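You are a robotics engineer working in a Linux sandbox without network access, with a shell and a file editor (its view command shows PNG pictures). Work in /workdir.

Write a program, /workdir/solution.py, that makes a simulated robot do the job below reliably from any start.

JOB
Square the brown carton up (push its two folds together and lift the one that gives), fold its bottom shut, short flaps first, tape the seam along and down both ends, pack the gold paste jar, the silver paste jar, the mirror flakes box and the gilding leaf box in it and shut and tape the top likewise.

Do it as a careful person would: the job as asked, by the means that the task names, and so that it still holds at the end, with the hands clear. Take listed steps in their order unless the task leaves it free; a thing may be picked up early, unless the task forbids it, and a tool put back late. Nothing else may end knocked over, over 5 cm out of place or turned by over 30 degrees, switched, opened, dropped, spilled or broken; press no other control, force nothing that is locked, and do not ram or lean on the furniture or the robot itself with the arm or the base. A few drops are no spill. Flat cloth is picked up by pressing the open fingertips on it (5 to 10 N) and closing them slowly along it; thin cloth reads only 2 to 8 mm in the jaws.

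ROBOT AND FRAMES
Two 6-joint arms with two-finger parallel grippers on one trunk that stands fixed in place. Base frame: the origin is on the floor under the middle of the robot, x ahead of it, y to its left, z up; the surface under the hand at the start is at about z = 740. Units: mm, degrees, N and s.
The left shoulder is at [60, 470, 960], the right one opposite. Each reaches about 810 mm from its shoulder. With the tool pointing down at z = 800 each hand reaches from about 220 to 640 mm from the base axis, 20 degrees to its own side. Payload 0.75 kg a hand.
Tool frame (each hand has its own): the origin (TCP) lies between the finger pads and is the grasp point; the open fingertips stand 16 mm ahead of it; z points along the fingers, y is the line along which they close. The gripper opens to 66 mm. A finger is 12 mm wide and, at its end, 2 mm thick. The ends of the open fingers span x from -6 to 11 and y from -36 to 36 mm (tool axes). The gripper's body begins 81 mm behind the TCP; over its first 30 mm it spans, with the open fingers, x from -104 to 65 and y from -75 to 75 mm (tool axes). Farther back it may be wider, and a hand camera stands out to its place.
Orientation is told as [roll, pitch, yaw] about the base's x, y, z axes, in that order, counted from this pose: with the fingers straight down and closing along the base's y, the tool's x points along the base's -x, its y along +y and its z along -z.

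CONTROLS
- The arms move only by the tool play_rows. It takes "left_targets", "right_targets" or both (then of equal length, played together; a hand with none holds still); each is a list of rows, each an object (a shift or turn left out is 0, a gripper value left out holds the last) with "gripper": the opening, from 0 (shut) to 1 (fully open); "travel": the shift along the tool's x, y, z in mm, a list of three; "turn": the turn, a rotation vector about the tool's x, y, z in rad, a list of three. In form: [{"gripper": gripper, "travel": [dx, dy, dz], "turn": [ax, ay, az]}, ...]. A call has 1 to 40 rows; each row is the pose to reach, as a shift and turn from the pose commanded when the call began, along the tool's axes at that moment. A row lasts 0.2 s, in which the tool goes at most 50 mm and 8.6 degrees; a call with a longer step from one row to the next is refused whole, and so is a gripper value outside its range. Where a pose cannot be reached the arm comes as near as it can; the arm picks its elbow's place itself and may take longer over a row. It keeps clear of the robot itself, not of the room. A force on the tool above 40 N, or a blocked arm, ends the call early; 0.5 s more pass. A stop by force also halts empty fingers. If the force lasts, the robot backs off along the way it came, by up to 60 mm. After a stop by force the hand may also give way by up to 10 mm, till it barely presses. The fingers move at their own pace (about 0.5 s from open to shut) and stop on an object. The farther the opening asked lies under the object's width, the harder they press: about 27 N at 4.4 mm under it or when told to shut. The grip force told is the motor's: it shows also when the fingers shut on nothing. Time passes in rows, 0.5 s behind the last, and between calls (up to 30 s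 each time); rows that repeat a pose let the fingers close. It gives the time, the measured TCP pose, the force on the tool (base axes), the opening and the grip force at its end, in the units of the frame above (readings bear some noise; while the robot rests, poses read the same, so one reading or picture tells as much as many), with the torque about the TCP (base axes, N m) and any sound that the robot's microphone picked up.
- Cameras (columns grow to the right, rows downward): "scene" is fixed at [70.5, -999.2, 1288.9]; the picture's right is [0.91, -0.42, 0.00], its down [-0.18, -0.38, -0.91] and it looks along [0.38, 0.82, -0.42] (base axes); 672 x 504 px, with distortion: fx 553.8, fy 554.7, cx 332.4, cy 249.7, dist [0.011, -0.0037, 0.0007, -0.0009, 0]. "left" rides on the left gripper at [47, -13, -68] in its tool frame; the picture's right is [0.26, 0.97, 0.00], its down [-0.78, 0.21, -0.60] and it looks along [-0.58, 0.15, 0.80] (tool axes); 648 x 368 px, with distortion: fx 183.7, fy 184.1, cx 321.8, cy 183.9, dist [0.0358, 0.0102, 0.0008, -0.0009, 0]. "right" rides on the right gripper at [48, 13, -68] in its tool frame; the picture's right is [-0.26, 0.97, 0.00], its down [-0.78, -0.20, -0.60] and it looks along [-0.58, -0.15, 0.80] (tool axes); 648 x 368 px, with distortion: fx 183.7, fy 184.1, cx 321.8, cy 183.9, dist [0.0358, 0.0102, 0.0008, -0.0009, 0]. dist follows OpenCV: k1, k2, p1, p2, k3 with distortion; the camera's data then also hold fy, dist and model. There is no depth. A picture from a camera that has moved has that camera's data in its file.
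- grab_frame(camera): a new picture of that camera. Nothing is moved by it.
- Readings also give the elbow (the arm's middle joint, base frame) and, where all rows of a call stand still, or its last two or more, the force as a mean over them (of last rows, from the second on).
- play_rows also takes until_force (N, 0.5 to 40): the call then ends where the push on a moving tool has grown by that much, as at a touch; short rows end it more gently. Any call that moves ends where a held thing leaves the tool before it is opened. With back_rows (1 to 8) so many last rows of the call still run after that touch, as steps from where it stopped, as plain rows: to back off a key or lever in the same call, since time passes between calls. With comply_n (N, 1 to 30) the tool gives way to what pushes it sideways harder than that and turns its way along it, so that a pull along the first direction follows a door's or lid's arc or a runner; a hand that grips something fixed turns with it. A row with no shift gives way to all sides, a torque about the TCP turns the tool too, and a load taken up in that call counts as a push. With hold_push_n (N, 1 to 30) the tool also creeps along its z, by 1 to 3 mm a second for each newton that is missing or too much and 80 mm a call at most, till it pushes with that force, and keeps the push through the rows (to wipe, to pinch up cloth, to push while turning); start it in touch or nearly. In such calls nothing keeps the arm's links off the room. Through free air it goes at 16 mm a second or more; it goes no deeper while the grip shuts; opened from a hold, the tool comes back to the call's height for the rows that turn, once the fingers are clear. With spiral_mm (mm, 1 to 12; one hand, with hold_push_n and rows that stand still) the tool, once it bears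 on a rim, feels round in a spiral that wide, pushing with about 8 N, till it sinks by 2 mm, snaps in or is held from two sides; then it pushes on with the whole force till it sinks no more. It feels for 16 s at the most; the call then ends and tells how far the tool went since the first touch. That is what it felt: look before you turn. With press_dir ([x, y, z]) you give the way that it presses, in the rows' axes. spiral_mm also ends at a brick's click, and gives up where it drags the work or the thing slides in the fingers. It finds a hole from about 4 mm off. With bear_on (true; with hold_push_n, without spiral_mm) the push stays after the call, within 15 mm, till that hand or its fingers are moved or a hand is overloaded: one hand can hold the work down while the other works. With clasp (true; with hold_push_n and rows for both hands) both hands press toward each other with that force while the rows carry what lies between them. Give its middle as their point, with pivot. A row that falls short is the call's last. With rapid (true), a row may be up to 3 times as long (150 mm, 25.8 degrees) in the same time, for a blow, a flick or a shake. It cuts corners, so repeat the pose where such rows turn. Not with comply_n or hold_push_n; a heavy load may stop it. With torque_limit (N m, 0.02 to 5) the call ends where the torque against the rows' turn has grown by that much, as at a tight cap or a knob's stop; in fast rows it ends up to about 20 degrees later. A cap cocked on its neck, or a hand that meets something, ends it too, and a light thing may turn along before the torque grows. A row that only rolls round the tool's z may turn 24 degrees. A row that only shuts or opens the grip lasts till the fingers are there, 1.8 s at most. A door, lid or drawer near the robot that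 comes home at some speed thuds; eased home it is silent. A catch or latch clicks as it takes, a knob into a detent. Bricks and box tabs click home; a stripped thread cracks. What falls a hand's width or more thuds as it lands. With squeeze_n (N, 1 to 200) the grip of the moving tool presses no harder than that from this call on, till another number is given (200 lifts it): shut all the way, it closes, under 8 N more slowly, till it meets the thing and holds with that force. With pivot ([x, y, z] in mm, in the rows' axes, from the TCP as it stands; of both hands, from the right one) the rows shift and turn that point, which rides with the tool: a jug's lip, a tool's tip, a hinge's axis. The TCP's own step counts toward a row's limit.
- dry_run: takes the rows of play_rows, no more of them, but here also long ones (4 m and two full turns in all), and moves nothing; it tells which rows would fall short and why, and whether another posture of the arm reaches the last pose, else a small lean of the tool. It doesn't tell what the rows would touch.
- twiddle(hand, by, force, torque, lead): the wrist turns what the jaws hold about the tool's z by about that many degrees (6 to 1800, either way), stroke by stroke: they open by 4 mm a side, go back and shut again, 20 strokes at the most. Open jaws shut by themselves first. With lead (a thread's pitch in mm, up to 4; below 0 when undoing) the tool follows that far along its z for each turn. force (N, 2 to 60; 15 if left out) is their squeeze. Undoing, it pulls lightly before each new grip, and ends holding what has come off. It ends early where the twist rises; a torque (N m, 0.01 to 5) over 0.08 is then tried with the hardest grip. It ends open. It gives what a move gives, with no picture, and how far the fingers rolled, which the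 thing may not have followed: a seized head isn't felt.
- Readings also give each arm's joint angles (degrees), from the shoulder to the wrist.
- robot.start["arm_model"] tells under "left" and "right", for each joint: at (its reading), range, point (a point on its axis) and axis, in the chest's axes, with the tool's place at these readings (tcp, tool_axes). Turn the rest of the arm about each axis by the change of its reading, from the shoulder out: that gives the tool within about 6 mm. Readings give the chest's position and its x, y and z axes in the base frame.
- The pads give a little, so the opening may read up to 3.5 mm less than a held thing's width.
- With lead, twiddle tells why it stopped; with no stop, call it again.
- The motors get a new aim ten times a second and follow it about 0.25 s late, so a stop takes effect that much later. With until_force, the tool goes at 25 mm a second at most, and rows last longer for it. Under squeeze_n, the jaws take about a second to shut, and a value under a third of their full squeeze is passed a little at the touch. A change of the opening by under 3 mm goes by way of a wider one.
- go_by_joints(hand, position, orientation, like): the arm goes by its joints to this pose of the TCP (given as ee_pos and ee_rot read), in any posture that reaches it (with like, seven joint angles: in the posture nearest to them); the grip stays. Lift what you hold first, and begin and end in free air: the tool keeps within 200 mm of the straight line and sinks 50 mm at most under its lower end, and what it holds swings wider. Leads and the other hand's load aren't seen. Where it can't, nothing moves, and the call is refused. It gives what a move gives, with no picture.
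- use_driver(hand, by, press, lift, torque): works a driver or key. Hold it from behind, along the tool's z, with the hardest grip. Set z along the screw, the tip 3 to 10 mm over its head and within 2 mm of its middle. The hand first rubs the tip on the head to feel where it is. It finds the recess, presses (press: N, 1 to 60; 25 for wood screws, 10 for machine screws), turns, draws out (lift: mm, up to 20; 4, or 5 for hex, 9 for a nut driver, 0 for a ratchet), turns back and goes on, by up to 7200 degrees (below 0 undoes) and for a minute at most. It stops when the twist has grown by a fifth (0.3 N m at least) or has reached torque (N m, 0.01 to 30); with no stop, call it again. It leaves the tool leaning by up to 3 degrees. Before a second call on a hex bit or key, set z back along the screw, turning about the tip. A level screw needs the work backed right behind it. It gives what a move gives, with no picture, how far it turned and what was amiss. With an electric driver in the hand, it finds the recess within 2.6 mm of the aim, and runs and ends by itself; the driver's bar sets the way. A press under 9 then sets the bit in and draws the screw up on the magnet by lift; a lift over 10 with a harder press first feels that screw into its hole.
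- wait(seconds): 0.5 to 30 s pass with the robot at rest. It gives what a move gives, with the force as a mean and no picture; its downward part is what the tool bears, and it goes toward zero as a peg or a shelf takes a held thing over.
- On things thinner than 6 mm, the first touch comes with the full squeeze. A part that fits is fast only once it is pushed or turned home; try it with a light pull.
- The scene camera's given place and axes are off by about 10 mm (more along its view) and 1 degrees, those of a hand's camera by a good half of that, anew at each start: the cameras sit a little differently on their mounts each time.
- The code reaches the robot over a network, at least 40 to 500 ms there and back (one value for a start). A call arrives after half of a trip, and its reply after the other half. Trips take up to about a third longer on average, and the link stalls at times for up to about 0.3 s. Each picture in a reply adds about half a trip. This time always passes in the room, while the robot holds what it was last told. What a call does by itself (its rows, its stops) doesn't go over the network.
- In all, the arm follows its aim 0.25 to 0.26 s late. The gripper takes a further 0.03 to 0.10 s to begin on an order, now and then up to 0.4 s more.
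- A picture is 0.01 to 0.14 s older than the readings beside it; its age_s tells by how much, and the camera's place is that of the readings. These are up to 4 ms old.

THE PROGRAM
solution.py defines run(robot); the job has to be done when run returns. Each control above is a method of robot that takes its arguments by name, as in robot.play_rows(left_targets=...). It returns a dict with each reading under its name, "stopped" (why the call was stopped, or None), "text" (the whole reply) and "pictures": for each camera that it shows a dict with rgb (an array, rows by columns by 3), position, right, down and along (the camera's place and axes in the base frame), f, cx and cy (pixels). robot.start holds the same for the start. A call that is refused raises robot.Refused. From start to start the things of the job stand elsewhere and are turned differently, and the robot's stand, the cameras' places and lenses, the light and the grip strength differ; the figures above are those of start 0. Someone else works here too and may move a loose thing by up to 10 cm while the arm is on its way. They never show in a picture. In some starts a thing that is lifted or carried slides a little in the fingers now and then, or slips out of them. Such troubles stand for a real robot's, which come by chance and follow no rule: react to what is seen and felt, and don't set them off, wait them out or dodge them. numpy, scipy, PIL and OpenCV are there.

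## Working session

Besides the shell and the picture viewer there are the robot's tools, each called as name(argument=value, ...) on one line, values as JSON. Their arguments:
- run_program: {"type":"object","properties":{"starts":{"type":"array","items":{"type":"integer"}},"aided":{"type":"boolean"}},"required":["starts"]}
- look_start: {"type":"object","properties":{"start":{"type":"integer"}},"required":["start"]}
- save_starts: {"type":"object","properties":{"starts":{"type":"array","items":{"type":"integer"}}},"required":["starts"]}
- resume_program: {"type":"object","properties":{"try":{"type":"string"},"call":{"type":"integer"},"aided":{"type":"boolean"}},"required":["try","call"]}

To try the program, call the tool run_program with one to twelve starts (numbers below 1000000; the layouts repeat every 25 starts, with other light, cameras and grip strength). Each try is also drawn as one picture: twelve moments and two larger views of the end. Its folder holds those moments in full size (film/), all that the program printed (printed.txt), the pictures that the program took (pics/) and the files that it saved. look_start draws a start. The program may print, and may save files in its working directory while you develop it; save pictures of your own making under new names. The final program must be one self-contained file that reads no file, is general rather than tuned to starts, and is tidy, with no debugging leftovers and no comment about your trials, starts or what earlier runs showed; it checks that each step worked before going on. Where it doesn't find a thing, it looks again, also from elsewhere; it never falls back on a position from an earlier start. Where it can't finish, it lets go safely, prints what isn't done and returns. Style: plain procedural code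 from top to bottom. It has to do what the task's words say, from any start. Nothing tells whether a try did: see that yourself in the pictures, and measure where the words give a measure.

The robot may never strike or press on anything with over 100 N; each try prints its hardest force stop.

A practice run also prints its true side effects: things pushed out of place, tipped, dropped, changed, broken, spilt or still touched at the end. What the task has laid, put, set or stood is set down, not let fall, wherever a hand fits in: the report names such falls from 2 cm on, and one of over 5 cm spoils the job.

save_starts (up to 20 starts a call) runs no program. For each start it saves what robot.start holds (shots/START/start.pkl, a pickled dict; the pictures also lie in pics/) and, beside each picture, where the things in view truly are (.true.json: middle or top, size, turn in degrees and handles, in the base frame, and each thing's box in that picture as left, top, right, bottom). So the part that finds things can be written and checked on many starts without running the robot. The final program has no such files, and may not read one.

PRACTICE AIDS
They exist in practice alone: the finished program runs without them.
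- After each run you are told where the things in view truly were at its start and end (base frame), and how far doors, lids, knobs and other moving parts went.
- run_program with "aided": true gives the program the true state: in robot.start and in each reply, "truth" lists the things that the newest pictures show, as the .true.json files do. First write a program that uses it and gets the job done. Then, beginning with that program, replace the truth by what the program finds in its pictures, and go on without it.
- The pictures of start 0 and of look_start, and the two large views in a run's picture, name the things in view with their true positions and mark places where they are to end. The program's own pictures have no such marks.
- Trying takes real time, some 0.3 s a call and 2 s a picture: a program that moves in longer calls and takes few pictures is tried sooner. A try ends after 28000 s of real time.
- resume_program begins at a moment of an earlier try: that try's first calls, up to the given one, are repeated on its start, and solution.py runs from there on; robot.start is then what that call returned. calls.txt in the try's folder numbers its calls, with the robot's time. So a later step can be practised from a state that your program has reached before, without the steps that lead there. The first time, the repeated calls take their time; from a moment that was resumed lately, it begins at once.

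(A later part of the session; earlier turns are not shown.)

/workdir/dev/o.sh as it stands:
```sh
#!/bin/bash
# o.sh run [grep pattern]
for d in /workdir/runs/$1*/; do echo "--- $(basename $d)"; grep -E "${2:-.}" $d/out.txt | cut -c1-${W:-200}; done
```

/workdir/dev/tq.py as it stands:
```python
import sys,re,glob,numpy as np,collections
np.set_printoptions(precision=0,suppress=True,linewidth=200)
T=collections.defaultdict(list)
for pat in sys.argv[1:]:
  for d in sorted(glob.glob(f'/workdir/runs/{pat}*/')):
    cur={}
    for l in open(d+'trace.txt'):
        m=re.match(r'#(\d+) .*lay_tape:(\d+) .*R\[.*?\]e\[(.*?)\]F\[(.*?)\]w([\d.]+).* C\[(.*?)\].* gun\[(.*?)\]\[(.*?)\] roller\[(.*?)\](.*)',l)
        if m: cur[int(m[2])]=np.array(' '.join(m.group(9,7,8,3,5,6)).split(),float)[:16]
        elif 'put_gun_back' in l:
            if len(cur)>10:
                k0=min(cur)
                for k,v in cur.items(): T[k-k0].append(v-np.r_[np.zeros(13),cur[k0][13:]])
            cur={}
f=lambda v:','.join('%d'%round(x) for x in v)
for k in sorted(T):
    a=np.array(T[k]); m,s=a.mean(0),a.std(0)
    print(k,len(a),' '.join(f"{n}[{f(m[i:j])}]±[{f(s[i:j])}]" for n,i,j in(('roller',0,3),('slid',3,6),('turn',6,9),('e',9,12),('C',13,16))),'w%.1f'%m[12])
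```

run_program(starts=[124,137,122,103,115,118,123,101], aided=true)

```text
start 124: the program ran to its end; ended at 1452 s after 791 calls; force stops 1, the hardest at 40 N; side effects: kit carton on the floor; kit gold on the floor; kit silver on the floor; kit flakes on the floor; kit leaf on the floor; picture: runs/056_start124/film.png
truly, at the start (base frame, mm): brown carton middle [484.0, -133.0, 742.0], turned -78.0 degrees; gold paste jar middle [410.0, 146.0, 758.0], turned 35.0 degrees; brown carton inside top [445.0, -142.0, 813.0], turned -78.0 degrees; silver paste jar middle [496.0, 236.0, 758.0], turned -112.0 degrees; mirror flakes box middle [504.0, 99.0, 757.0], turned -111.0 degrees; gilding leaf box middle [636.0, 88.0, 754.0], turned -11.0 degrees; brown carton left bottom flap middle [402.0, -120.0, 748.0], turned to 0.0 degrees (shut 90.0, open 0.0); brown carton front bottom flap middle [405.0, -151.0, 742.0], turned to 0.0 degrees (shut 90.0, open 0.0); brown carton back bottom flap middle [435.0, -287.0, 751.0], turned to 0.0 degrees (shut 90.0, open 0.0); brown carton left wall middle [478.0, -104.0, 748.0], turned to 2.0 degrees (shut 90.0, open 0.0); brown carton right bottom flap middle [445.0, -316.0, 744.0], turned to -0.0 degrees (shut 90.0, open 0.0); brown carton back wall middle [514.0, -270.0, 751.0], turned to 178.0 degrees (shut 90.0, open 0.0); brown carton right wall middle [521.0, -299.0, 744.0], turned to 2.0 degrees (shut 90.0, open 0.0); brown carton left top flap middle [553.0, -87.0, 748.0], turned to 0.0 degrees (shut 90.0, open 0.0); brown carton front top flap middle [563.0, -115.0, 742.0], turned to 0.0 degrees (shut 90.0, open 0.0); brown carton back top flap middle [594.0, -252.0, 751.0], turned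 to 0.0 degrees (shut 90.0, open 0.0)
truly, at the end (base frame, mm): brown carton middle [479.0, -189.0, 104.0], turned -64.0 degrees; mirror flakes box middle [493.0, -290.0, 27.0], turned -65.0 degrees; gilding leaf box middle [446.0, -296.0, 21.0], turned -69.0 degrees; red tape gun middle [542.0, -518.0, 769.0], turned 19.0 degrees
truly, parts that move: brown carton left bottom flap turns from 90 (shut) to 0 (open) degrees: 0 at the start, 0 to 152.2 on the way, 89.6 at the end; brown carton front bottom flap turns from 90 (shut) to 0 (open) degrees: 0 at the start, -1.5 to 90.4 on the way, 89.4 at the end; brown carton back bottom flap turns from 90 (shut) to 0 (open) degrees: 0 at the start, -10.1 to 90.4 on the way, 89.4 at the end; brown carton left wall turns from 90 (shut) to 0 (open) degrees: 2 at the start, 2 to 135 on the way, 90.1 at the end; brown carton right bottom flap turns from 90 (shut) to 0 (open) degrees: -0 at the start, -0 to 151 on the way, 89.6 at the end; brown carton back wall turns from 90 (shut) to 0 (open) degrees: 178 at the start, 45 to 178 on the way, 89.9 at the end; brown carton right wall turns from 90 (shut) to 0 (open) degrees: 2 at the start, 2 to 135 on the way, 90.1 at the end; brown carton left top flap turns from 90 (shut) to 0 (open) degrees: 0 at the start, 0 to 10.6 on the way, 10.6 at the end
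Stopped: the carton isn't as it should be. Not done: fold the top shut, tape the top.

start 137: the program ran to its end; ended at 1091 s after 612 calls; force stops 0; side effects: none; picture: runs/056_start137/film.png
truly, at the start (base frame, mm): brown carton middle [446.0, -203.0, 742.0], turned -70.0 degrees; gold paste jar middle [365.0, 151.0, 758.0], turned 120.0 degrees; brown carton inside top [408.0, -217.0, 813.0], turned -70.0 degrees; silver paste jar middle [492.0, 133.0, 758.0], turned 171.0 degrees; mirror flakes box middle [492.0, 27.0, 757.0], turned -150.0 degrees; gilding leaf box middle [605.0, 34.0, 754.0], turned 72.0 degrees; brown carton left bottom flap middle [363.0, -201.0, 748.0], turned to 0.0 degrees (shut 90.0, open 0.0); brown carton front bottom flap middle [369.0, -231.0, 742.0], turned to 0.0 degrees (shut 90.0, open 0.0); brown carton left wall middle [435.0, -175.0, 748.0], turned to 2.0 degrees (shut 90.0, open 0.0); brown carton back bottom flap middle [417.0, -363.0, 751.0], turned to 0.0 degrees (shut 90.0, open 0.0); brown carton back wall middle [493.0, -335.0, 751.0], turned to 178.0 degrees (shut 90.0, open 0.0); brown carton right bottom flap middle [430.0, -390.0, 744.0], turned to -0.0 degrees (shut 90.0, open 0.0); brown carton left top flap middle [508.0, -149.0, 748.0], turned to 0.0 degrees (shut 90.0, open 0.0); brown carton front top flap middle [522.0, -176.0, 742.0], turned to 0.0 degrees (shut 90.0, open 0.0); brown carton back top flap middle [570.0, -307.0, 751.0], turned to 0.0 degrees (shut 90.0, open 0.0); red tape gun middle [483.0, -522.0, 769.0], turned 15.0 degrees
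truly, at the end (base frame, mm): brown carton middle [397.0, 24.0, 787.0], turned -19.0 degrees; brown carton left wall middle [277.0, -11.0, 787.0], turned to 89.8 degrees (shut 90.0, open 0.0); brown carton left top flap middle [311.0, -22.0, 829.0], turned to 90.0 degrees (shut 90.0, open 0.0); brown carton back top flap middle [361.0, -78.0, 833.0], turned to 90.1 degrees (shut 90.0, open 0.0); brown carton front top flap middle [385.0, -10.0, 833.0], turned to 90.3 degrees (shut 90.0, open 0.0); brown carton back wall middle [350.0, -112.0, 787.0], turned to 90.2 degrees (shut 90.0, open 0.0); brown carton right top flap middle [436.0, -66.0, 829.0], turned to 90.0 degrees (shut 90.0, open 0.0); brown carton right wall middle [469.0, -78.0, 787.0], turned to 89.8 degrees (shut 90.0, open 0.0)
truly, parts that move: brown carton left bottom flap turns from 90 (shut) to 0 (open) degrees: 0 at the start, 0 to 153.5 on the way, 89.7 at the end; brown carton front bottom flap turns from 90 (shut) to 0 (open) degrees: 0 at the start, -0.4 to 90.3 on the way, 90 at the end; brown carton left wall turns from 90 (shut) to 0 (open) degrees: 2 at the start, 2 to 135 on the way, 89.8 at the end; brown carton back bottom flap turns from 90 (shut) to 0 (open) degrees: 0 at the start, -9.9 to 90.4 on the way, 90 at the end; brown carton back wall turns from 90 (shut) to 0 (open) degrees: 178 at the start, 45 to 178 on the way, 90.2 at the end; brown carton right bottom flap turns from 90 (shut) to 0 (open) degrees: -0 at the start, -0 to 152.2 on the way, 89.7 at the end; brown carton left top flap turns from 90 (shut) to 0 (open) degrees: 0 at the start, 0 to 124.4 on the way, 90 at the end; brown carton front top flap turns from 90 (shut) to 0 (open) degrees: 0 at the start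, -95.3 to 90.4 on the way, 90.3 at the end

start 122: the program ran to its end; ended at 940 s after 561 calls; force stops 0; side effects: none; picture: runs/056_start122/film.png
truly, at the start (base frame, mm): brown carton middle [488.0, -140.0, 742.0], turned -86.0 degrees; gold paste jar middle [452.0, 162.0, 758.0], turned -73.0 degrees; brown carton inside top [448.0, -143.0, 813.0], turned -86.0 degrees; silver paste jar middle [326.0, 88.0, 758.0], turned 12.0 degrees; mirror flakes box middle [420.0, 67.0, 757.0], turned 178.0 degrees; gilding leaf box middle [543.0, 78.0, 754.0], turned -165.0 degrees; brown carton left bottom flap middle [409.0, -115.0, 748.0], turned to 0.0 degrees (shut 90.0, open 0.0); brown carton front bottom flap middle [407.0, -145.0, 742.0], turned to 0.0 degrees (shut 90.0, open 0.0); brown carton back bottom flap middle [415.0, -285.0, 751.0], turned to 0.0 degrees (shut 90.0, open 0.0); brown carton left wall middle [486.0, -110.0, 748.0], turned to 2.0 degrees (shut 90.0, open 0.0); brown carton right bottom flap middle [421.0, -315.0, 744.0], turned to -0.0 degrees (shut 90.0, open 0.0); brown carton back wall middle [497.0, -280.0, 751.0], turned to 178.0 degrees (shut 90.0, open 0.0); brown carton left top flap middle [563.0, -105.0, 748.0], turned to 0.0 degrees (shut 90.0, open 0.0); brown carton front top flap middle [569.0, -135.0, 742.0], turned to 0.0 degrees (shut 90.0, open 0.0); brown carton back top flap middle [578.0, -275.0, 751.0], turned to 0.0 degrees (shut 90.0, open 0.0)
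truly, at the end (base frame, mm): brown carton middle [373.0, 45.0, 787.0], turned -8.0 degrees; brown carton left wall middle [262.0, -11.0, 787.0], turned to 89.8 degrees (shut 90.0, open 0.0); brown carton left top flap middle [297.0, -16.0, 829.0], turned to 90.0 degrees (shut 90.0, open 0.0); brown carton back top flap middle [357.0, -62.0, 833.0], turned to 90.1 degrees (shut 90.0, open 0.0); brown carton front top flap middle [367.0, 10.0, 833.0], turned to 90.3 degrees (shut 90.0, open 0.0); brown carton back wall middle [352.0, -97.0, 787.0], turned to 90.2 degrees (shut 90.0, open 0.0); brown carton front bottom flap middle [367.0, 10.0, 742.0], turned to 90.0 degrees (shut 90.0, open 0.0)
truly, parts that move: brown carton left bottom flap turns from 90 (shut) to 0 (open) degrees: 0 at the start, 0 to 151.2 on the way, 89.7 at the end; brown carton front bottom flap turns from 90 (shut) to 0 (open) degrees: 0 at the start, -3.1 to 90.3 on the way, 90 at the end; brown carton back bottom flap turns from 90 (shut) to 0 (open) degrees: 0 at the start, -9.3 to 90.4 on the way, 90 at the end; brown carton left wall turns from 90 (shut) to 0 (open) degrees: 2 at the start, 2 to 135 on the way, 89.8 at the end; brown carton right bottom flap turns from 90 (shut) to 0 (open) degrees: -0 at the start, -0 to 151.7 on the way, 89.7 at the end; brown carton back wall turns from 90 (shut) to 0 (open) degrees: 178 at the start, 45 to 178 on the way, 90.2 at the end; brown carton left top flap turns from 90 (shut) to 0 (open) degrees: 0 at the start, 0 to 129.1 on the way, 90 at the end; brown carton front top flap turns from 90 (shut) to 0 (open) degrees: 0 at the start, -93 to 90.3 on the way, 90.3 at the end

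start 103: the program ran to its end; ended at 1049 s after 520 calls; force stops 0; side effects: none; picture: runs/056_start103/film.png
truly, at the start (base frame, mm): brown carton middle [456.0, -247.0, 742.0], turned -28.0 degrees; gold paste jar middle [372.0, -47.0, 758.0], turned 172.0 degrees; brown carton inside top [437.0, -282.0, 813.0], turned -28.0 degrees; silver paste jar middle [566.0, -46.0, 758.0], turned 27.0 degrees; mirror flakes box middle [453.0, -38.0, 757.0], turned -89.0 degrees; gilding leaf box middle [463.0, 127.0, 754.0], turned -19.0 degrees; brown carton left top flap middle [465.0, -164.0, 748.0], turned to 0.0 degrees (shut 90.0, open 0.0); brown carton left bottom flap middle [393.0, -302.0, 748.0], turned to 0.0 degrees (shut 90.0, open 0.0); brown carton left wall middle [429.0, -233.0, 748.0], turned to 2.0 degrees (shut 90.0, open 0.0); brown carton front top flap middle [493.0, -175.0, 742.0], turned to 0.0 degrees (shut 90.0, open 0.0); brown carton front bottom flap middle [418.0, -319.0, 742.0], turned to 0.0 degrees (shut 90.0, open 0.0); brown carton back bottom flap middle [542.0, -384.0, 751.0], turned to 0.0 degrees (shut 90.0, open 0.0); brown carton back wall middle [580.0, -312.0, 751.0], turned to 178.0 degrees (shut 90.0, open 0.0); brown carton right bottom flap middle [571.0, -394.0, 744.0], turned to -0.0 degrees (shut 90.0, open 0.0); brown carton back top flap middle [617.0, -239.0, 751.0], turned to 0.0 degrees (shut 90.0, open 0.0)
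truly, at the end (base frame, mm): brown carton middle [396.0, 32.0, 787.0], turned -19.0 degrees; gold paste jar middle [346.0, -68.0, 764.0], turned 123.0 degrees; brown carton inside top [373.0, -36.0, 748.0], turned -19.0 degrees; silver paste jar middle [586.0, -127.0, 758.0], turned 20.0 degrees; mirror flakes box middle [558.0, 197.0, 757.0], turned -28.0 degrees; gilding leaf box middle [479.0, 150.0, 754.0], turned -36.0 degrees; brown carton left top flap middle [277.0, -3.0, 865.0], turned to 0.0 degrees (shut 90.0, open 0.0); brown carton left wall middle [277.0, -3.0, 787.0], turned to 89.8 degrees (shut 90.0, open 0.0); brown carton left bottom flap middle [311.0, -15.0, 746.0], turned to 89.9 degrees (shut 90.0, open 0.0); brown carton back top flap middle [341.0, -132.0, 853.0], turned to -56.4 degrees (shut 90.0, open 0.0); brown carton back wall middle [350.0, -104.0, 787.0], turned to 90.2 degrees (shut 90.0, open 0.0); brown carton back bottom flap middle [362.0, -70.0, 742.0], turned to 90.0 degrees (shut 90.0, open 0.0); brown carton front top flap middle [405.0, 58.0, 855.0], turned to -51.3 degrees (shut 90.0, open 0.0); brown carton front bottom flap middle [385.0, -2.0, 742.0], turned to 90.3 degrees (shut 90.0, open 0.0); brown carton right bottom flap middle [436.0, -57.0, 746.0], turned to 90.0 degrees (shut 90.0, open 0.0); brown carton right top flap middle [470.0, -69.0, 865.0], turned to 0.0 degrees (shut 90.0, open 0.0)
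truly, parts that move: brown carton left top flap turns from 90 (shut) to 0 (open) degrees: 0 at the start, 0 to 0 on the way, 0 at the end; brown carton left bottom flap turns from 90 (shut) to 0 (open) degrees: 0 at the start, 0 to 156.8 on the way, 89.9 at the end; brown carton left wall turns from 90 (shut) to 0 (open) degrees: 2 at the start, 2 to 135 on the way, 89.8 at the end; brown carton front top flap turns from 90 (shut) to 0 (open) degrees: 0 at the start, -93.1 to 2.3 on the way, -51.3 at the end; brown carton front bottom flap turns from 90 (shut) to 0 (open) degrees: 0 at the start, -2.5 to 90.4 on the way, 90.3 at the end; brown carton back bottom flap turns from 90 (shut) to 0 (open) degrees: 0 at the start, -9.9 to 90.4 on the way, 90 at the end; brown carton back wall turns from 90 (shut) to 0 (open) degrees: 178 at the start, 45 to 178 on the way, 90.2 at the end; brown carton right bottom flap turns from 90 (shut) to 0 (open) degrees: -0 at the start, -0 to 154.2 on the way, 90 at the end
Stopped: the left hand can't reach [381. -78. 783.]. Not done: pack the gold paste jar, pack the silver paste jar, pack the mirror flakes box, pack the gilding leaf box, fold the top shut, tape the top.

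start 115: the program ran to its end; ended at 1363 s after 859 calls; force stops 0; side effects: none; picture: runs/056_start115/film.png
truly, at the start (base frame, mm): brown carton middle [361.0, -93.0, 742.0], turned -103.0 degrees; gold paste jar middle [306.0, 98.0, 758.0], turned -125.0 degrees; brown carton inside top [322.0, -84.0, 813.0], turned -103.0 degrees; silver paste jar middle [406.0, 68.0, 758.0], turned -105.0 degrees; mirror flakes box middle [576.0, 169.0, 757.0], turned -172.0 degrees; gilding leaf box middle [598.0, -18.0, 754.0], turned 166.0 degrees; brown carton back wall middle [330.0, -229.0, 751.0], turned to 178.0 degrees (shut 90.0, open 0.0); brown carton back top flap middle [409.0, -247.0, 751.0], turned to 0.0 degrees (shut 90.0, open 0.0); brown carton back bottom flap middle [251.0, -211.0, 751.0], turned to 0.0 degrees (shut 90.0, open 0.0); brown carton front top flap middle [440.0, -111.0, 742.0], turned to 0.0 degrees (shut 90.0, open 0.0); brown carton left wall middle [368.0, -63.0, 748.0], turned to 2.0 degrees (shut 90.0, open 0.0); brown carton left top flap middle [443.0, -81.0, 748.0], turned to 0.0 degrees (shut 90.0, open 0.0); brown carton front bottom flap middle [282.0, -75.0, 742.0], turned to 0.0 degrees (shut 90.0, open 0.0); brown carton left bottom flap middle [292.0, -46.0, 748.0], turned to 0.0 degrees (shut 90.0, open 0.0); red tape gun middle [425.0, -416.0, 769.0], turned 2.0 degrees
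truly, at the end (base frame, mm): brown carton middle [390.0, 35.0, 787.0], turned -19.0 degrees; gold paste jar middle [288.0, -46.0, 765.0], turned 161.0 degrees; brown carton inside top [367.0, -33.0, 748.0], turned -19.0 degrees; silver paste jar middle [307.0, 13.0, 765.0], turned -164.0 degrees; mirror flakes box middle [423.0, -74.0, 764.0], turned 65.0 degrees; gilding leaf box middle [595.0, 8.0, 765.0], turned 177.0 degrees; brown carton left top flap middle [270.0, 0.0, 865.0], turned to -0.0 degrees (shut 90.0, open 0.0); brown carton left wall middle [270.0, 0.0, 787.0], turned to 90.6 degrees (shut 90.0, open 0.0); brown carton left bottom flap middle [303.0, -12.0, 746.0], turned to 89.8 degrees (shut 90.0, open 0.0); brown carton back top flap middle [333.0, -128.0, 853.0], turned to -56.0 degrees (shut 90.0, open 0.0); brown carton back wall middle [342.0, -100.0, 787.0], turned to 89.4 degrees (shut 90.0, open 0.0); brown carton back bottom flap middle [354.0, -66.0, 742.0], turned to 90.0 degrees (shut 90.0, open 0.0); brown carton front top flap middle [399.0, 62.0, 855.0], turned to -52.0 degrees (shut 90.0, open 0.0); brown carton front bottom flap middle [379.0, 1.0, 742.0], turned to 90.2 degrees (shut 90.0, open 0.0); brown carton right bottom flap middle [429.0, -53.0, 746.0], turned to 89.8 degrees (shut 90.0, open 0.0); brown carton right top flap middle [463.0, -65.0, 865.0], turned to -0.0 degrees (shut 90.0, open 0.0)
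truly, parts that move: brown carton back wall turns from 90 (shut) to 0 (open) degrees: 178 at the start, 45 to 178 on the way, 89.4 at the end; brown carton back top flap turns from 90 (shut) to 0 (open) degrees: 0 at the start, -101.5 to 0.7 on the way, -56 at the end; brown carton back bottom flap turns from 90 (shut) to 0 (open) degrees: 0 at the start, -9.3 to 90.4 on the way, 90 at the end; brown carton front top flap turns from 90 (shut) to 0 (open) degrees: 0 at the start, -95 to 2.5 on the way, -52 at the end; brown carton left wall turns from 90 (shut) to 0 (open) degrees: 2 at the start, 2 to 135 on the way, 90.6 at the end; brown carton left top flap turns from 90 (shut) to 0 (open) degrees: 0 at the start, 0 to 0 on the way, -0 at the end; brown carton front bottom flap turns from 90 (shut) to 0 (open) degrees: 0 at the start, -0.1 to 90.4 on the way, 90.2 at the end; brown carton left bottom flap turns from 90 (shut) to 0 (open) degrees: 0 at the start, 0 to 148.9 on the way, 89.8 at the end
Stopped: I can't get at the gilding leaf box. Not done: pack the gilding leaf box, fold the top shut, tape the top.

start 118: the program ran to its end; ended at 1143 s after 783 calls; force stops 0; side effects: none; picture: runs/056_start118/film.png
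truly, at the start (base frame, mm): brown carton middle [431.0, -283.0, 742.0], turned -62.0 degrees; gold paste jar middle [350.0, -65.0, 758.0], turned 168.0 degrees; brown carton inside top [397.0, -302.0, 813.0], turned -62.0 degrees; silver paste jar middle [467.0, -95.0, 758.0], turned 41.0 degrees; mirror flakes box middle [619.0, -156.0, 757.0], turned -67.0 degrees; gilding leaf box middle [578.0, 51.0, 754.0], turned -100.0 degrees; brown carton left bottom flap middle [349.0, -294.0, 748.0], turned to 0.0 degrees (shut 90.0, open 0.0); brown carton front bottom flap middle [360.0, -322.0, 742.0], turned to 0.0 degrees (shut 90.0, open 0.0); brown carton left wall middle [417.0, -257.0, 748.0], turned to 2.0 degrees (shut 90.0, open 0.0); brown carton back bottom flap middle [426.0, -445.0, 751.0], turned to 0.0 degrees (shut 90.0, open 0.0); brown carton back wall middle [498.0, -407.0, 751.0], turned to 178.0 degrees (shut 90.0, open 0.0); brown carton right bottom flap middle [444.0, -470.0, 744.0], turned to -0.0 degrees (shut 90.0, open 0.0); brown carton left top flap middle [485.0, -220.0, 748.0], turned to 0.0 degrees (shut 90.0, open 0.0); brown carton front top flap middle [503.0, -245.0, 742.0], turned to 0.0 degrees (shut 90.0, open 0.0); brown carton back top flap middle [569.0, -368.0, 751.0], turned to 0.0 degrees (shut 90.0, open 0.0); red tape gun middle [510.0, -608.0, 769.0], turned 15.0 degrees
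truly, at the end (base frame, mm): brown carton middle [385.0, 44.0, 787.0], turned -10.0 degrees; brown carton left wall middle [272.0, -9.0, 787.0], turned to 90.0 degrees (shut 90.0, open 0.0); brown carton left top flap middle [307.0, -16.0, 829.0], turned to 90.0 degrees (shut 90.0, open 0.0); brown carton back top flap middle [366.0, -63.0, 833.0], turned to 90.0 degrees (shut 90.0, open 0.0); brown carton front top flap middle [379.0, 9.0, 833.0], turned to 90.3 degrees (shut 90.0, open 0.0); brown carton back wall middle [360.0, -98.0, 787.0], turned to 90.0 degrees (shut 90.0, open 0.0); brown carton back bottom flap middle [366.0, -63.0, 742.0], turned to 90.0 degrees (shut 90.0, open 0.0); brown carton right wall middle [473.0, -45.0, 787.0], turned to 90.0 degrees (shut 90.0, open 0.0)
truly, parts that move: brown carton left bottom flap turns from 90 (shut) to 0 (open) degrees: 0 at the start, 0 to 155 on the way, 89.7 at the end; brown carton front bottom flap turns from 90 (shut) to 0 (open) degrees: 0 at the start, 0 to 90.5 on the way, 90.1 at the end; brown carton left wall turns from 90 (shut) to 0 (open) degrees: 2 at the start, 2 to 135 on the way, 90 at the end; brown carton back bottom flap turns from 90 (shut) to 0 (open) degrees: 0 at the start, -9.8 to 90.5 on the way, 90 at the end; brown carton back wall turns from 90 (shut) to 0 (open) degrees: 178 at the start, 45 to 178 on the way, 90 at the end; brown carton right bottom flap turns from 90 (shut) to 0 (open) degrees: -0 at the start, -0 to 153.3 on the way, 89.7 at the end; brown carton left top flap turns from 90 (shut) to 0 (open) degrees: 0 at the start, 0 to 129 on the way, 90 at the end; brown carton front top flap turns from 90 (shut) to 0 (open) degrees: 0 at the start, -95.8 to 90.3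 on the way, 90.3 at the end

start 123: the program ran to its end; ended at 1102 s after 617 calls; force stops 0; side effects: none; picture: runs/056_start123/film.png
truly, at the start (base frame, mm): brown carton middle [439.0, -281.0, 742.0], turned -76.0 degrees; gold paste jar middle [305.0, -81.0, 758.0], turned 82.0 degrees; brown carton inside top [401.0, -291.0, 813.0], turned -76.0 degrees; silver paste jar middle [314.0, 85.0, 758.0], turned -169.0 degrees; mirror flakes box middle [420.0, -78.0, 757.0], turned -63.0 degrees; gilding leaf box middle [646.0, -159.0, 754.0], turned -56.0 degrees; brown carton left bottom flap middle [357.0, -272.0, 748.0], turned to 0.0 degrees (shut 90.0, open 0.0); brown carton front bottom flap middle [361.0, -302.0, 742.0], turned to 0.0 degrees (shut 90.0, open 0.0); brown carton left wall middle [432.0, -252.0, 748.0], turned to 2.0 degrees (shut 90.0, open 0.0); brown carton back bottom flap middle [396.0, -437.0, 751.0], turned to 0.0 degrees (shut 90.0, open 0.0); brown carton left top flap middle [507.0, -233.0, 748.0], turned to 0.0 degrees (shut 90.0, open 0.0); brown carton back wall middle [474.0, -417.0, 751.0], turned to 178.0 degrees (shut 90.0, open 0.0); brown carton right bottom flap middle [407.0, -465.0, 744.0], turned to -0.0 degrees (shut 90.0, open 0.0); brown carton front top flap middle [518.0, -261.0, 742.0], turned to 0.0 degrees (shut 90.0, open 0.0); brown carton back top flap middle [553.0, -397.0, 751.0], turned to 0.0 degrees (shut 90.0, open 0.0)
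truly, at the end (base frame, mm): brown carton middle [383.0, 35.0, 787.0], turned -11.0 degrees; brown carton left wall middle [268.0, -15.0, 787.0], turned to 90.3 degrees (shut 90.0, open 0.0); brown carton left top flap middle [303.0, -23.0, 829.0], turned to 90.0 degrees (shut 90.0, open 0.0); brown carton back top flap middle [360.0, -71.0, 833.0], turned to 90.0 degrees (shut 90.0, open 0.0); brown carton front top flap middle [376.0, 0.0, 833.0], turned to 90.3 degrees (shut 90.0, open 0.0); brown carton back wall middle [353.0, -106.0, 787.0], turned to 89.7 degrees (shut 90.0, open 0.0); brown carton front bottom flap middle [376.0, 0.0, 742.0], turned to 90.0 degrees (shut 90.0, open 0.0)
truly, parts that move: brown carton left bottom flap turns from 90 (shut) to 0 (open) degrees: 0 at the start, 0 to 152.5 on the way, 89.7 at the end; brown carton front bottom flap turns from 90 (shut) to 0 (open) degrees: 0 at the start, 0 to 90.3 on the way, 90 at the end; brown carton left wall turns from 90 (shut) to 0 (open) degrees: 2 at the start, 2 to 135 on the way, 90.3 at the end; brown carton back bottom flap turns from 90 (shut) to 0 (open) degrees: 0 at the start, -10.3 to 90.4 on the way, 90 at the end; brown carton left top flap turns from 90 (shut) to 0 (open) degrees: 0 at the start, 0 to 122.8 on the way, 90 at the end; brown carton back wall turns from 90 (shut) to 0 (open) degrees: 178 at the start, 45 to 178 on the way, 89.7 at the end; brown carton right bottom flap turns from 90 (shut) to 0 (open) degrees: -0 at the start, -0 to 152.3 on the way, 89.7 at the end; brown carton front top flap turns from 90 (shut) to 0 (open) degrees: 0 at the start, -89.6 to 90.3 on the way, 90.3 at the end

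start 101: the program ran to its end; ended at 1126 s after 606 calls; force stops 0; side effects: none; picture: runs/056_start101/film.png
truly, at the start (base frame, mm): brown carton middle [412.0, -181.0, 742.0], turned -39.0 degrees; gold paste jar middle [563.0, 130.0, 758.0], turned 138.0 degrees; brown carton inside top [387.0, -212.0, 813.0], turned -39.0 degrees; silver paste jar middle [475.0, 141.0, 758.0], turned 152.0 degrees; mirror flakes box middle [506.0, -13.0, 757.0], turned -113.0 degrees; gilding leaf box middle [374.0, 139.0, 754.0], turned 121.0 degrees; brown carton back bottom flap middle [469.0, -332.0, 751.0], turned to 0.0 degrees (shut 90.0, open 0.0); brown carton right bottom flap middle [495.0, -348.0, 744.0], turned to -0.0 degrees (shut 90.0, open 0.0); brown carton back wall middle [521.0, -269.0, 751.0], turned to 178.0 degrees (shut 90.0, open 0.0); red tape gun middle [428.0, -476.0, 769.0], turned 22.0 degrees; brown carton back top flap middle [572.0, -206.0, 751.0], turned to 0.0 degrees (shut 90.0, open 0.0); brown carton front bottom flap middle [361.0, -244.0, 742.0], turned to 0.0 degrees (shut 90.0, open 0.0); brown carton left bottom flap middle [340.0, -222.0, 748.0], turned to 0.0 degrees (shut 90.0, open 0.0); brown carton left wall middle [389.0, -162.0, 748.0], turned to 2.0 degrees (shut 90.0, open 0.0); brown carton front top flap middle [463.0, -118.0, 742.0], turned to 0.0 degrees (shut 90.0, open 0.0); carton leaflet middle [748.0, -503.0, 873.0], turned -91.0 degrees
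truly, at the end (base frame, mm): brown carton middle [376.0, 39.0, 787.0], turned -12.0 degrees; brown carton left wall middle [261.0, -10.0, 787.0], turned to 90.1 degrees (shut 90.0, open 0.0); brown carton left top flap middle [296.0, -18.0, 829.0], turned to 90.0 degrees (shut 90.0, open 0.0); brown carton back top flap middle [353.0, -67.0, 833.0], turned to 89.9 degrees (shut 90.0, open 0.0); brown carton front top flap middle [369.0, 4.0, 833.0], turned to 90.3 degrees (shut 90.0, open 0.0); brown carton back wall middle [345.0, -102.0, 787.0], turned to 89.9 degrees (shut 90.0, open 0.0); brown carton back bottom flap middle [353.0, -67.0, 742.0], turned to 90.0 degrees (shut 90.0, open 0.0); brown carton right top flap middle [425.0, -45.0, 829.0], turned to 90.0 degrees (shut 90.0, open 0.0); brown carton right wall middle [460.0, -53.0, 787.0], turned to 90.1 degrees (shut 90.0, open 0.0)
truly, parts that move: brown carton back bottom flap turns from 90 (shut) to 0 (open) degrees: 0 at the start, -9.8 to 90.4 on the way, 90 at the end; brown carton right bottom flap turns from 90 (shut) to 0 (open) degrees: -0 at the start, -0 to 153.4 on the way, 89.7 at the end; brown carton back wall turns from 90 (shut) to 0 (open) degrees: 178 at the start, 45 to 178 on the way, 89.9 at the end; brown carton back top flap turns from 90 (shut) to 0 (open) degrees: 0 at the start, -97.3 to 90.4 on the way, 89.9 at the end; brown carton front bottom flap turns from 90 (shut) to 0 (open) degrees: 0 at the start, 0 to 90.3 on the way, 90 at the end; brown carton left bottom flap turns from 90 (shut) to 0 (open) degrees: 0 at the start, 0 to 148.1 on the way, 89.7 at the end; brown carton left wall turns from 90 (shut) to 0 (open) degrees: 2 at the start, 2 to 135 on the way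, 90.1 at the end; brown carton front top flap turns from 90 (shut) to 0 (open) degrees: 0 at the start, -88.8 to 90.3 on the way, 90.3 at the end
```

```bash
cd /workdir/dev && W=190 ./o.sh 056 'TROUBLE|STOPPED|heard|JOINTS' | grep -v 'crease_short' | uniq; python3 tq.py 056 | cut -c1-100
```

```text
--- 056_start101
#273 heard tape>lay_tape:1729 snap
#533 heard tape>lay_tape:1706 snap
#582 heard tape>lay_tape:1729 snap
--- 056_start103
TROUBLE Trouble('the tape gun has slid in the fingers') [('tape_seam', 1744), ('lay_tape', 1704), ('g', 1963), ('check_gun', 1594)]
TROUBLE Trouble("the tape didn't stick to the seam") [('tape_seam', 1744), ('lay_tape', 1721)]
#285 heard >get_clear:1850 snap
TROUBLE Trouble('the tape gun has slid in the fingers') [('tape_seam', 1744), ('lay_tape', 1704), ('g', 1963), ('check_gun', 1594)]
#394 heard tape>lay_tape:1729 snap
TROUBLE Trouble("the left hand can't reach [381. -78. 783.]") [('pack', 1830), ('move', 267), ('solve', 259)]
TROUBLE Trouble("the left hand can't reach [381. -79. 783.]") [('pack', 1830), ('move', 267), ('solve', 259)]
TROUBLE Trouble("the left hand can't reach [381. -78. 783.]") [('pack', 1830), ('move', 267), ('solve', 259)]
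--- 056_start115
#190 heard tape>lay_tape:1706 snap
#219 heard tape>lay_tape:1720 snap
TROUBLE Trouble('the tape tore off early') [('tape_seam', 1744), ('lay_tape', 1720), ('roll', 1677)]
#290 heard tape>lay_tape:1729 snap
TROUBLE Trouble("I can't get at the gilding leaf box") [('pack', 1812), ('take_item', 1054), ('plan', 1804)]
--- 056_start118
#276 heard tape>lay_tape:1729 snap
TROUBLE Trouble("I didn't get hold of the gold paste jar") [('pack', 1812), ('take_item', 1073)]
#695 heard tape>lay_tape:1706 snap
#710 heard tape>lay_tape:1706 snap
#762 heard tape>lay_tape:1729 snap
--- 056_start122
#259 heard tape>lay_tape:1729 snap
#508 heard tape>lay_tape:1706 snap
#541 heard tape>lay_tape:1729 snap
--- 056_start123
#207 heard tape>lay_tape:1706 snap
#225 heard tape>lay_tape:1706 snap
#278 heard tape>lay_tape:1729 snap
#541 heard tape>lay_tape:1706 snap
#593 heard tape>lay_tape:1729 snap
--- 056_start124
TROUBLE Trouble('forced') [('square_up', 1365), ('raise_fold', 1344), ('arc', 1319), ('play', 2029)]
#255 heard tape>lay_tape:1706 snap
#280 heard tape>lay_tape:1720 snap
TROUBLE Trouble('the tape tore off early') [('tape_seam', 1744), ('lay_tape', 1720), ('roll', 1677)]
#370 heard tape>lay_tape:1729 snap
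TROUBLE Trouble("the carton isn't as it should be") [('pack', 1837), ('find_carton', 991)]
#576 STOPPED >pack:1822 stopped in row 5 (left hand): the force on the tool passed its limit at 40 N (the readings are from after the stop); the commanded pose is now the measured one
TROUBLE Trouble('stopped in row 5 (left hand): the force on the tool passed its limit at 40 N (the readings are from after the stop); the commanded pose is now the measured one') [('pack', 1
TROUBLE Trouble("the left hand can't reach [ 322. -114.  793.]") [('pack', 1822), ('let_go', 1124), ('move', 267), ('solve', 259)]
#697 JOINTS shut>raise_long:1488 left [65 8 135 163 8 -177] [66 16 137 -4 -19 -10]
#698 JOINTS shut>raise_long:1489 left [67 14 125 161 4 -173] [68 20 127 1 -14 -13]
#699 JOINTS shut>raise_long:1490 left [67 12 124 152 2 -164] [70 19 110 -16 6 6]
#699 JOINTS shut>raise_long:1490 right [21 11 129 71 45 -135] [33 10 124 69 40 -122]
#700 JOINTS shut>raise_long:1491 left [65 5 134 161 7 -176] [68 14 121 54 -1 -65]
#700 JOINTS shut>raise_long:1491 right [12 10 130 68 50 -141] [25 9 128 69 44 -129]
#701 JOINTS shut>raise_long:1492 left [64 0 132 94 4 -108] [68 5 116 -3 13 -9]
#701 JOINTS shut>raise_long:1492 right [12 3 128 61 54 -130] [25 0 123 58 50 -112]
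#702 JOINTS shut>rais>find_carton:981 left [64 0 132 78 4 -92] [66 -5 106 2 48 -3]
#702 JOINTS shut>rais>find_carton:981 right [14 0 129 58 54 -124] [53 -36 132 4 54 -7]
#706 JOINTS shut>rais>find_carton:981 left [64 -1 132 67 3 -81] [74 18 64 -7 83 26]
#706 JOINTS shut>rais>find_carton:981 right [18 -1 126 52 53 -116] [45 -10 100 9 77 -34]
#710 JOINTS shut>rais>find_carton:981 left [29 25 112 85 55 -163] [46 -3 112 34 47 -60]
#710 JOINTS shut>rais>find_carton:981 right [33 -16 144 61 30 -77] [66 -11 104 -7 73 29]
TROUBLE Trouble("the carton isn't as it should be") [('shut_flaps', 1545), ('raise_long', 1494), ('find_carton', 991)]
#714 JOINTS >get_clear:1850 left [23 17 115 78 61 -157] [43 -9 105 31 59 -55]
#714 JOINTS >get_clear:1850 right [33 -16 145 61 30 -77] [66 -11 104 -7 73 29]
#715 JOINTS >get_clear:1850 left [23 17 115 78 61 -157] [43 -9 105 31 59 -55]
#715 JOINTS >get_clear:1850 right [24 -30 143 45 46 -63] [67 -12 92 -7 86 28]
#716 JOINTS >find_carton:981 left [40 15 133 116 40 -169] [66 -5 106 2 48 -3]
#716 JOINTS >find_carton:981 right [3 4 149 85 56 -150] [53 -36 132 4 54 -7]
#720 JOINTS >find_carton:981 left [64 0 132 82 3 -95] [74 18 64 -7 83 26]
#720 JOINTS >find_carton:981 right [19 -3 127 52 52 -116] [45 -10 100 9 77 -34]
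#724 JOINTS >find_carton:981 left [29 26 112 85 55 -163] [46 -3 112 34 47 -60]
#724 JOINTS >find_carton:981 right [32 -16 145 61 30 -78] [66 -11 104 -7 73 29]
#728 JOINTS >get_clear:1850 left [23 17 115 79 62 -158] [43 -9 105 31 59 -55]
#728 JOINTS >get_clear:1850 right [32 -16 145 61 30 -78] [66 -11 104 -7 73 29]
#729 JOINTS >get_clear:1850 left [22 17 115 79 62 -158] [43 -9 105 31 59 -55]
#729 JOINTS >get_clear:1850 right [24 -30 143 45 45 -63] [67 -12 92 -7 86 28]
#730 JOINTS >find_carton:981 left [40 15 133 117 40 -170] [66 -5 106 2 48 -3]
#730 JOINTS >find_carton:981 right [3 4 149 85 56 -150] [53 -36 132 4 54 -7]
#734 JOINTS >find_carton:981 left [64 0 132 98 3 -111] [74 18 64 -7 83 26]
#734 JOINTS >find_carton:981 right [19 -3 126 51 52 -116] [45 -10 100 9 77 -34]
#738 JOINTS >find_carton:981 left [29 26 112 86 55 -165] [46 -3 112 34 47 -60]
#738 JOINTS >find_carton:981 right [33 -16 145 60 30 -77] [66 -11 104 -7 73 29]
#742 JOINTS >get_clear:1850 left [22 17 116 79 61 -159] [43 -9 105 31 59 -55]
#742 JOINTS >get_clear:1850 right [33 -16 145 61 30 -77] [66 -11 104 -7 73 29]
#743 JOINTS >get_clear:1850 left [22 17 116 79 62 -159] [43 -9 105 31 59 -55]
#743 JOINTS >get_clear:1850 right [24 -29 143 45 46 -63] [67 -12 92 -7 86 28]
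#744 JOINTS >find_carton:981 left [41 15 133 118 40 -171] [66 -5 106 2 48 -3]
#744 JOINTS >find_carton:981 right [3 3 149 85 56 -149] [53 -36 132 4 54 -7]
#748 JOINTS >find_carton:981 left [64 0 133 113 3 -126] [74 18 64 -7 83 26]
#748 JOINTS >find_carton:981 right [19 -3 126 51 52 -116] [45 -10 100 9 77 -34]
#752 JOINTS >find_carton:981 left [29 26 112 86 55 -165] [46 -3 112 34 47 -60]
#752 JOINTS >find_carton:981 right [32 -16 144 60 30 -77] [66 -11 104 -7 73 29]
#756 JOINTS >get_clear:1850 left [22 17 116 79 61 -159] [43 -9 105 31 59 -55]
#756 JOINTS >get_clear:1850 right [32 -16 145 60 30 -77] [66 -11 104 -7 73 29]
#757 JOINTS >get_clear:1850 left [22 17 116 79 61 -159] [43 -9 105 31 59 -55]
#757 JOINTS >get_clear:1850 right [25 -29 143 45 45 -63] [67 -12 92 -7 86 28]
#758 JOINTS >find_carton:981 left [40 15 133 118 41 -172] [66 -5 106 2 48 -3]
#758 JOINTS >find_carton:981 right [3 3 149 85 56 -150] [53 -36 132 4 54 -7]
#762 JOINTS >find_carton:981 left [65 0 133 119 3 -133] [74 18 64 -7 83 26]
#762 JOINTS >find_carton:981 right [19 -3 126 52 52 -116] [45 -10 100 9 77 -34]
#766 JOINTS >find_carton:981 left [30 25 112 86 55 -164] [46 -3 112 34 47 -60]
#766 JOINTS >find_carton:981 right [32 -16 144 60 30 -77] [66 -11 104 -7 73 29]
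#770 JOINTS >get_clear:1850 left [22 17 115 79 62 -159] [43 -9 105 31 59 -55]
#770 JOINTS >get_clear:1850 right [33 -16 145 60 30 -76] [66 -11 104 -7 73 29]
#771 JOINTS >get_clear:1850 left [22 17 116 79 62 -159] [43 -9 105 31 59 -55]
#771 JOINTS >get_clear:1850 right [24 -29 143 46 46 -64] [67 -12 92 -7 86 28]
#772 JOINTS >find_carton:981 left [40 15 134 118 41 -172] [66 -5 106 2 48 -3]
#772 JOINTS >find_carton:981 right [3 4 149 85 56 -150] [53 -36 132 4 54 -7]
#776 JOINTS >find_carton:981 left [64 0 133 116 3 -130] [74 18 64 -7 83 26]
#776 JOINTS >find_carton:981 right [19 -3 126 52 52 -116] [45 -10 100 9 77 -34]
#780 JOINTS >find_carton:981 left [29 26 112 86 56 -164] [46 -3 112 34 47 -60]
#780 JOINTS >find_carton:981 right [32 -16 144 60 30 -77] [66 -11 104 -7 73 29]
#784 JOINTS >get_clear:1850 left [22 17 116 79 61 -159] [43 -9 105 31 59 -55]
#784 JOINTS >get_clear:1850 right [32 -16 145 60 30 -77] [66 -11 104 -7 73 29]
#785 JOINTS >get_clear:1850 left [22 17 116 79 61 -159] [43 -9 105 31 59 -55]
#785 JOINTS >get_clear:1850 right [25 -29 142 45 45 -63] [67 -12 92 -7 86 28]
#786 JOINTS  left [10 28 102 48 36 -77] [23 -17 114 0 83 2]
#786 JOINTS  right [4 15 117 38 46 -66] [22 -16 113 0 84 2]
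#787 JOINTS  left [10 28 102 47 36 -77] [23 -17 114 0 83 2]
#787 JOINTS  right [4 15 117 38 46 -66] [22 -16 113 0 84 2]
#788 JOINTS  left [10 28 101 47 36 -77] [23 -17 114 0 83 2]
#788 JOINTS  right [40 47 65 21 47 -150] [41 40 69 0 72 -115]
#790 heard  thud, thud, thud
#790 JOINTS  left [10 28 101 47 36 -77] [23 -17 114 0 83 2]
#790 JOINTS  right [39 0 155 83 17 -84] [76 8 121 1 51 54]
--- 056_start137
#245 heard tape>lay_tape:1729 snap
TROUBLE Trouble("the flaps didn't fold down") [('shut_flaps', 1569)]
#591 heard tape>lay_tape:1729 snap, rip
#593 heard tape>lay_tape:1735 snap
0 13 roller[88,-103,59]±[3,10,4] slid[-1,3,-3]±[2,2,2] turn[-1,1,0]±[1,2,1] e[0,0,-3]±[1,1,2] C[0,0,
4 13 roller[93,-2,38]±[3,11,3] slid[0,3,-3]±[2,2,2] turn[-1,1,0]±[1,2,1] e[0,1,-3]±[1,1,1] C[0,0,0]±
6 13 roller[126,2,21]±[2,2,3] slid[0,3,-3]±[2,2,2] turn[-1,1,0]±[1,2,0] e[0,1,-3]±[1,1,2] C[0,0,0]±[
7 13 roller[115,6,-30]±[1,5,2] slid[2,3,-2]±[3,2,2] turn[-2,1,6]±[1,2,0] e[-4,4,-2]±[1,1,3] C[0,0,0]
8 13 roller[115,6,-10]±[1,5,3] slid[2,4,-3]±[3,2,2] turn[-2,2,6]±[1,2,0] e[-4,4,-4]±[1,1,2] C[0,0,0]
9 13 roller[93,9,11]±[9,5,2] slid[2,3,-2]±[3,1,2] turn[-1,2,3]±[1,2,2] e[-5,4,-2]±[1,1,2] C[0,0,0]±[
10 13 roller[78,6,11]±[7,5,1] slid[3,3,-3]±[3,2,2] turn[-1,2,2]±[1,2,2] e[0,1,-1]±[1,1,2] C[0,0,0]±[
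11 13 roller[78,6,10]±[7,4,0] slid[3,3,-3]±[3,2,2] turn[-1,2,2]±[1,2,2] e[0,0,2]±[1,1,2] C[0,0,0]±[0
12 13 roller[42,3,10]±[6,4,0] slid[3,3,-2]±[3,2,2] turn[-1,1,2]±[1,2,1] e[2,-1,2]±[1,1,2] C[0,0,0]±[
21 13 roller[-73,8,10]±[6,4,0] slid[2,3,-2]±[2,2,2] turn[-1,1,2]±[1,1,1] e[2,-1,2]±[1,1,2] C[0,0,0]±
23 13 roller[-82,5,10]±[4,5,1] slid[2,2,-2]±[3,2,2] turn[-2,0,5]±[1,1,1] e[1,0,-1]±[1,1,2] C[0,0,0]±
24 13 roller[-93,4,10]±[4,4,1] slid[1,3,-2]±[3,2,2] turn[-1,0,5]±[1,2,1] e[1,0,-1]±[1,1,1] C[0,0,0]±
25 13 roller[-101,6,9]±[4,5,1] slid[3,2,-2]±[3,2,2] turn[-1,0,0]±[0,1,1] e[-1,0,-2]±[1,1,1] C[0,0,0]
26 13 roller[-129,5,2]±[2,5,3] slid[3,2,-1]±[3,2,2] turn[-1,1,-1]±[1,1,1] e[0,0,-2]±[1,2,1] C[0,0,0]
28 13 roller[-118,0,-42]±[1,7,3] slid[3,0,0]±[3,2,2] turn[4,-2,-7]±[1,1,1] e[1,0,2]±[2,1,1] C[0,0,0]
30 13 roller[-120,-2,-39]±[1,7,3] slid[3,0,-1]±[3,2,2] turn[4,-2,-7]±[2,1,1] e[2,-1,-1]±[1,1,1] C[0,
35 13 roller[-155,-2,-43]±[3,6,3] slid[3,0,-1]±[3,2,2] turn[4,-2,-6]±[1,1,1] e[-1,1,-2]±[1,1,1] C[0,
36 13 roller[-160,0,54]±[2,7,3] slid[3,1,-1]±[3,1,2] turn[4,-2,-6]±[2,1,0] e[0,1,-3]±[1,1,2] C[0,0,0
```

```bash
cd /workdir/dev && grep -n '==' ../runs/056_start124/out.txt | cut -c1-150 | tail -9; grep -m1 -B62 "isn't as it" ../runs/056_start124/trace.txt | grep -v '>>.*w[358] ' | sed -E 's/ B:[^ ]*//; s/ [0-9]+s / /; s/ q[0-9]+//g' | cut -c1-170 | tail -28 | head -24
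```

```text
76:== #405 738s open the top C[375 -32 -18 90 48 0] B:90,90,90,90 T:-0,0,0,0 
79:== #418 760s pack the gold paste jar C[374 -33 -17 90 48 0] B:90,,90,90 T:-0,0,-52,-53 
83:== #451 811s pack the silver paste jar C[374 -33 -17 90 48 0] B:90,90,90,90 T:-0,0,-52,-53 gol[-71 -38 -68]t0
132:== #503 903s pack the silver paste jar C[331 -25 -18 90 59 34] B:,90,90,90 T:3,-1,-52,-51 gol[-48 -35 -98]t33 sil[-52 18 -91]t33
142:== #522 940s pack the mirror flakes box C[327 -47 -18 90 50 20] B:,90,90,90 T:1,46,-51,-45 gol[-61 -40 -93]t20 sil[-63 19 -87]t20
154:== #554 993s pack the gilding leaf box C[330 -73 -22 90 51 19] B:,90,90,90 T:1,52,-51,-45 gol[-63 -41 -91]t19 sil[-64 17 -85]t19 mir[2 -8 -69]t16
168:== #588 1054s pack the gilding leaf box C[330 -76 -23 90 51 19] B:,90,90,90 T:1,52,-51,-44 gol[-63 -41 -91]t19 sil[-64 17 -84]t19 mir[0 -13 -70]t1
217:== #636 1144s pack the gilding leaf box C[318 -90 -8 90 48 27] B:,90,90,90 T:3,56,-51,-42 gol[-55 -43 -101]t27 sil[-56 15 -98]t27 mir[-4 -17 -76]t
238:== #671 1200s fold the top shut C[310 -99 0 90 44 33] B:,90,90,90 T:10,66,-51,-42 gol[-50 -45 -108]t32 sil[-51 14 -107]t32 mir[-8 -19 -82]t30 gil[
#461 >pack:1819 L[373 -34 950]e[-1 -1 1]F[-6 8 -5]w50.4 C[374 -33 -17 90 48 0] T:-0,0,-52,-53 gol[-71 -38 -68]t0 sil[-2 -3 100]t0 
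#462 >pack:1819 L[377 -16 808]e[-2 0 0]F[-6 9 1]w50.4 C[374 -33 -17 90 48 0] T:-0,0,-52, gol[-71 -38 -68]t0 sil[-2 19 -42]t12 
#463 >pack:1821 L[363 -11 806]e[2 -1 1]F[9 -13 -4]w50.4 C[374 -33 -17 90 48 0] T:-0,,-52,-53 gol[-71 -38 -68]t0 sil[-18 19 -44]t12 
#464 >pack:1822 L[362 -11 805]e[1 -1 0]F[3 -4 -1]w50.4 C[374 -33 -17 90 48 0] T:-0,,-52,-53 gol[-71 -38 -68]t0 sil[-18 19 -44]t12 
#465 >pack:1822 L[361 -12 785]e[0 -2 2]F[0 -1 5]w50.4 C[374 -33 -17 90 48 0] T:-0,,-52,-53 gol[-71 -38 -68]t0 sil[-20 18 -64]t12 
#466 >pack:1822 L[360 -13 783]e[-1 -2 0]F[-1 2 2]w65.3 C[374 -33 -17 90 48 0] T:-0,,-52,-53 gol[-71 -38 -68]t0 sil[-18 19 -69]t6 
#467 >pack:1823 L[359 -11 813]e[-2 -1 2]F[-2 4 -5]w65.3 C[374 -33 -17 90 48 0] T:-0,,-52,-53 gol[-71 -38 -68]t0 sil[-18 19 -69]t6 
#468 >pack:1829 L[395 -21 812]e[-2 0 1]F[-10 14 0]w0.0 C[374 -33 -17 90 48 0] T:,0,-52,-53 gol[-71 -38 -68]t0 sil[-18 19 -69]t6 
#469 >pack:1830 L[397 -24 821]e[1 -3 10]F[-6 10 0]w0.0 C[374 -33 -17 90 48 0] T:,0,-52,-53 gol[-71 -38 -68]t0 sil[-18 19 -69]t6 
#470 >pack:1830 L[397 -23 785]e[1 -2 2]F[3 -4 2]w0.0 C[374 -33 -17 90 48 0] T:,0,-52,-53 gol[-71 -38 -68]t0 sil[-18 19 -69]t6 
#471 >pack:1831 L[362 -13 787]e[0 -3 3]F[9 -13 -2]w0.0 C[374 -33 -17 90 48 0] T:-0,,-52,-53 gol[-71 -38 -68]t0 sil[-49 18 -67]t0 
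#472 >pack:1832 L[362 -13 787]e[0 -3 4]F[-3 5 -1]w0.0 C[374 -33 -17 90 48 0] T:-0,,-52,-53 gol[-72 -38 -68]t0 sil[-49 18 -67]t0 
#473 >pack:1832 L[375 -18 784]e[-1 -3 1]F[-8 11 2]w0.0 C[374 -33 -17 90 48 0] T:-0,0,-52, gol[-72 -38 -68]t0 sil[-49 18 -67]t0 
#474 >pack:1834 L[376 -18 785]e[0 -3 2]F[1 0 -1]w0.0 C[374 -33 -17 90 48 0] T:-0,0,-52, gol[-72 -38 -68]t0 sil[-49 18 -67]t0 
#475 >pack:1834 L[376 -17 785]e[0 -3 2]F[-3 3 2]w39.9 C[374 -32 -16 90 48 0] T:-0,0,-52, gol[-72 -39 -68]t0 sil[-58 16 -67]t0 
#476 >pack:1834 L[377 -17 785]e[1 -2 2]F[-7 10 2]w52.9 C[367 -31 -15 90 53 7] T:-0,0,-52, gol[-69 -38 -72]t7 sil[-62 18 -70]t7 
#477 >pack:1834 L[377 -18 785]e[1 -3 2]F[-10 12 1]w65.9 C[367 -31 -15 90 53 7] T:-0,0,-52, gol[-69 -38 -72]t7 sil[-62 18 -70]t7 
#478 >pack:1834 L[377 -17 781]e[0 -2 -2]F[7 -11 -1]w65.9 C[370 -29 -12 90 51 5] T:-0,0,-52, gol[-70 -38 -71]t5 sil[-64 17 -69]t5 
#479 >pack:1834 L[376 -16 781]e[0 -1 -2]F[-4 7 0]w33.0 C[370 -29 -12 90 51 5] T:-0,0,-52, gol[-70 -38 -71]t5 sil[-64 17 -69]t5 
#480 >pack:1835 L[379 -19 812]e[0 -3 -1]F[-1 2 -5]w33.0 C[367 -30 -14 90 55 11] T:,-2,-52,-53 gol[-69 -39 -74]t10 sil[-67 16 -71]t10 
#481 >pack:1836 L[373 -32 950]e[-1 0 2]F[-2 2 -4]w33.0 C[347 -37 -25 90 61 26] T:-0,-2,-52,-53 gol[-57 -34 -88]t25 sil[-60 18 -79]t25 
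#482 pack>find_carton:981 L[292 121 1036]e[0 -1 2]F[5 -5 3]w65.9 R[282 -186 1034]e[1 -1 0]F[0 -1 2]w65.7 C[331 -25 -19 90 59 33] T:3,-1,-52,-51 gol[-47 -35 -98]t33 sil[-5
>>   #485 fit pack>find_carton:984 w1 [342 -26 -15 88 3 4 -53 -51] sh0.16 err[10.5 -0.4  3.1 -2. ] T:3,-1,-52,-51
#486 pack>find_carton:981 L[295 43 1071]e[-1 -1 0]F[-4 10 -6]w65.9 R[358 -144 1073]e[1 -2 1]F[-5 -4 -3]w65.7 C[331 -25 -18 90 59 33] T:3,-1,-52,-51 gol[-48 -35 -98]t33 si
```

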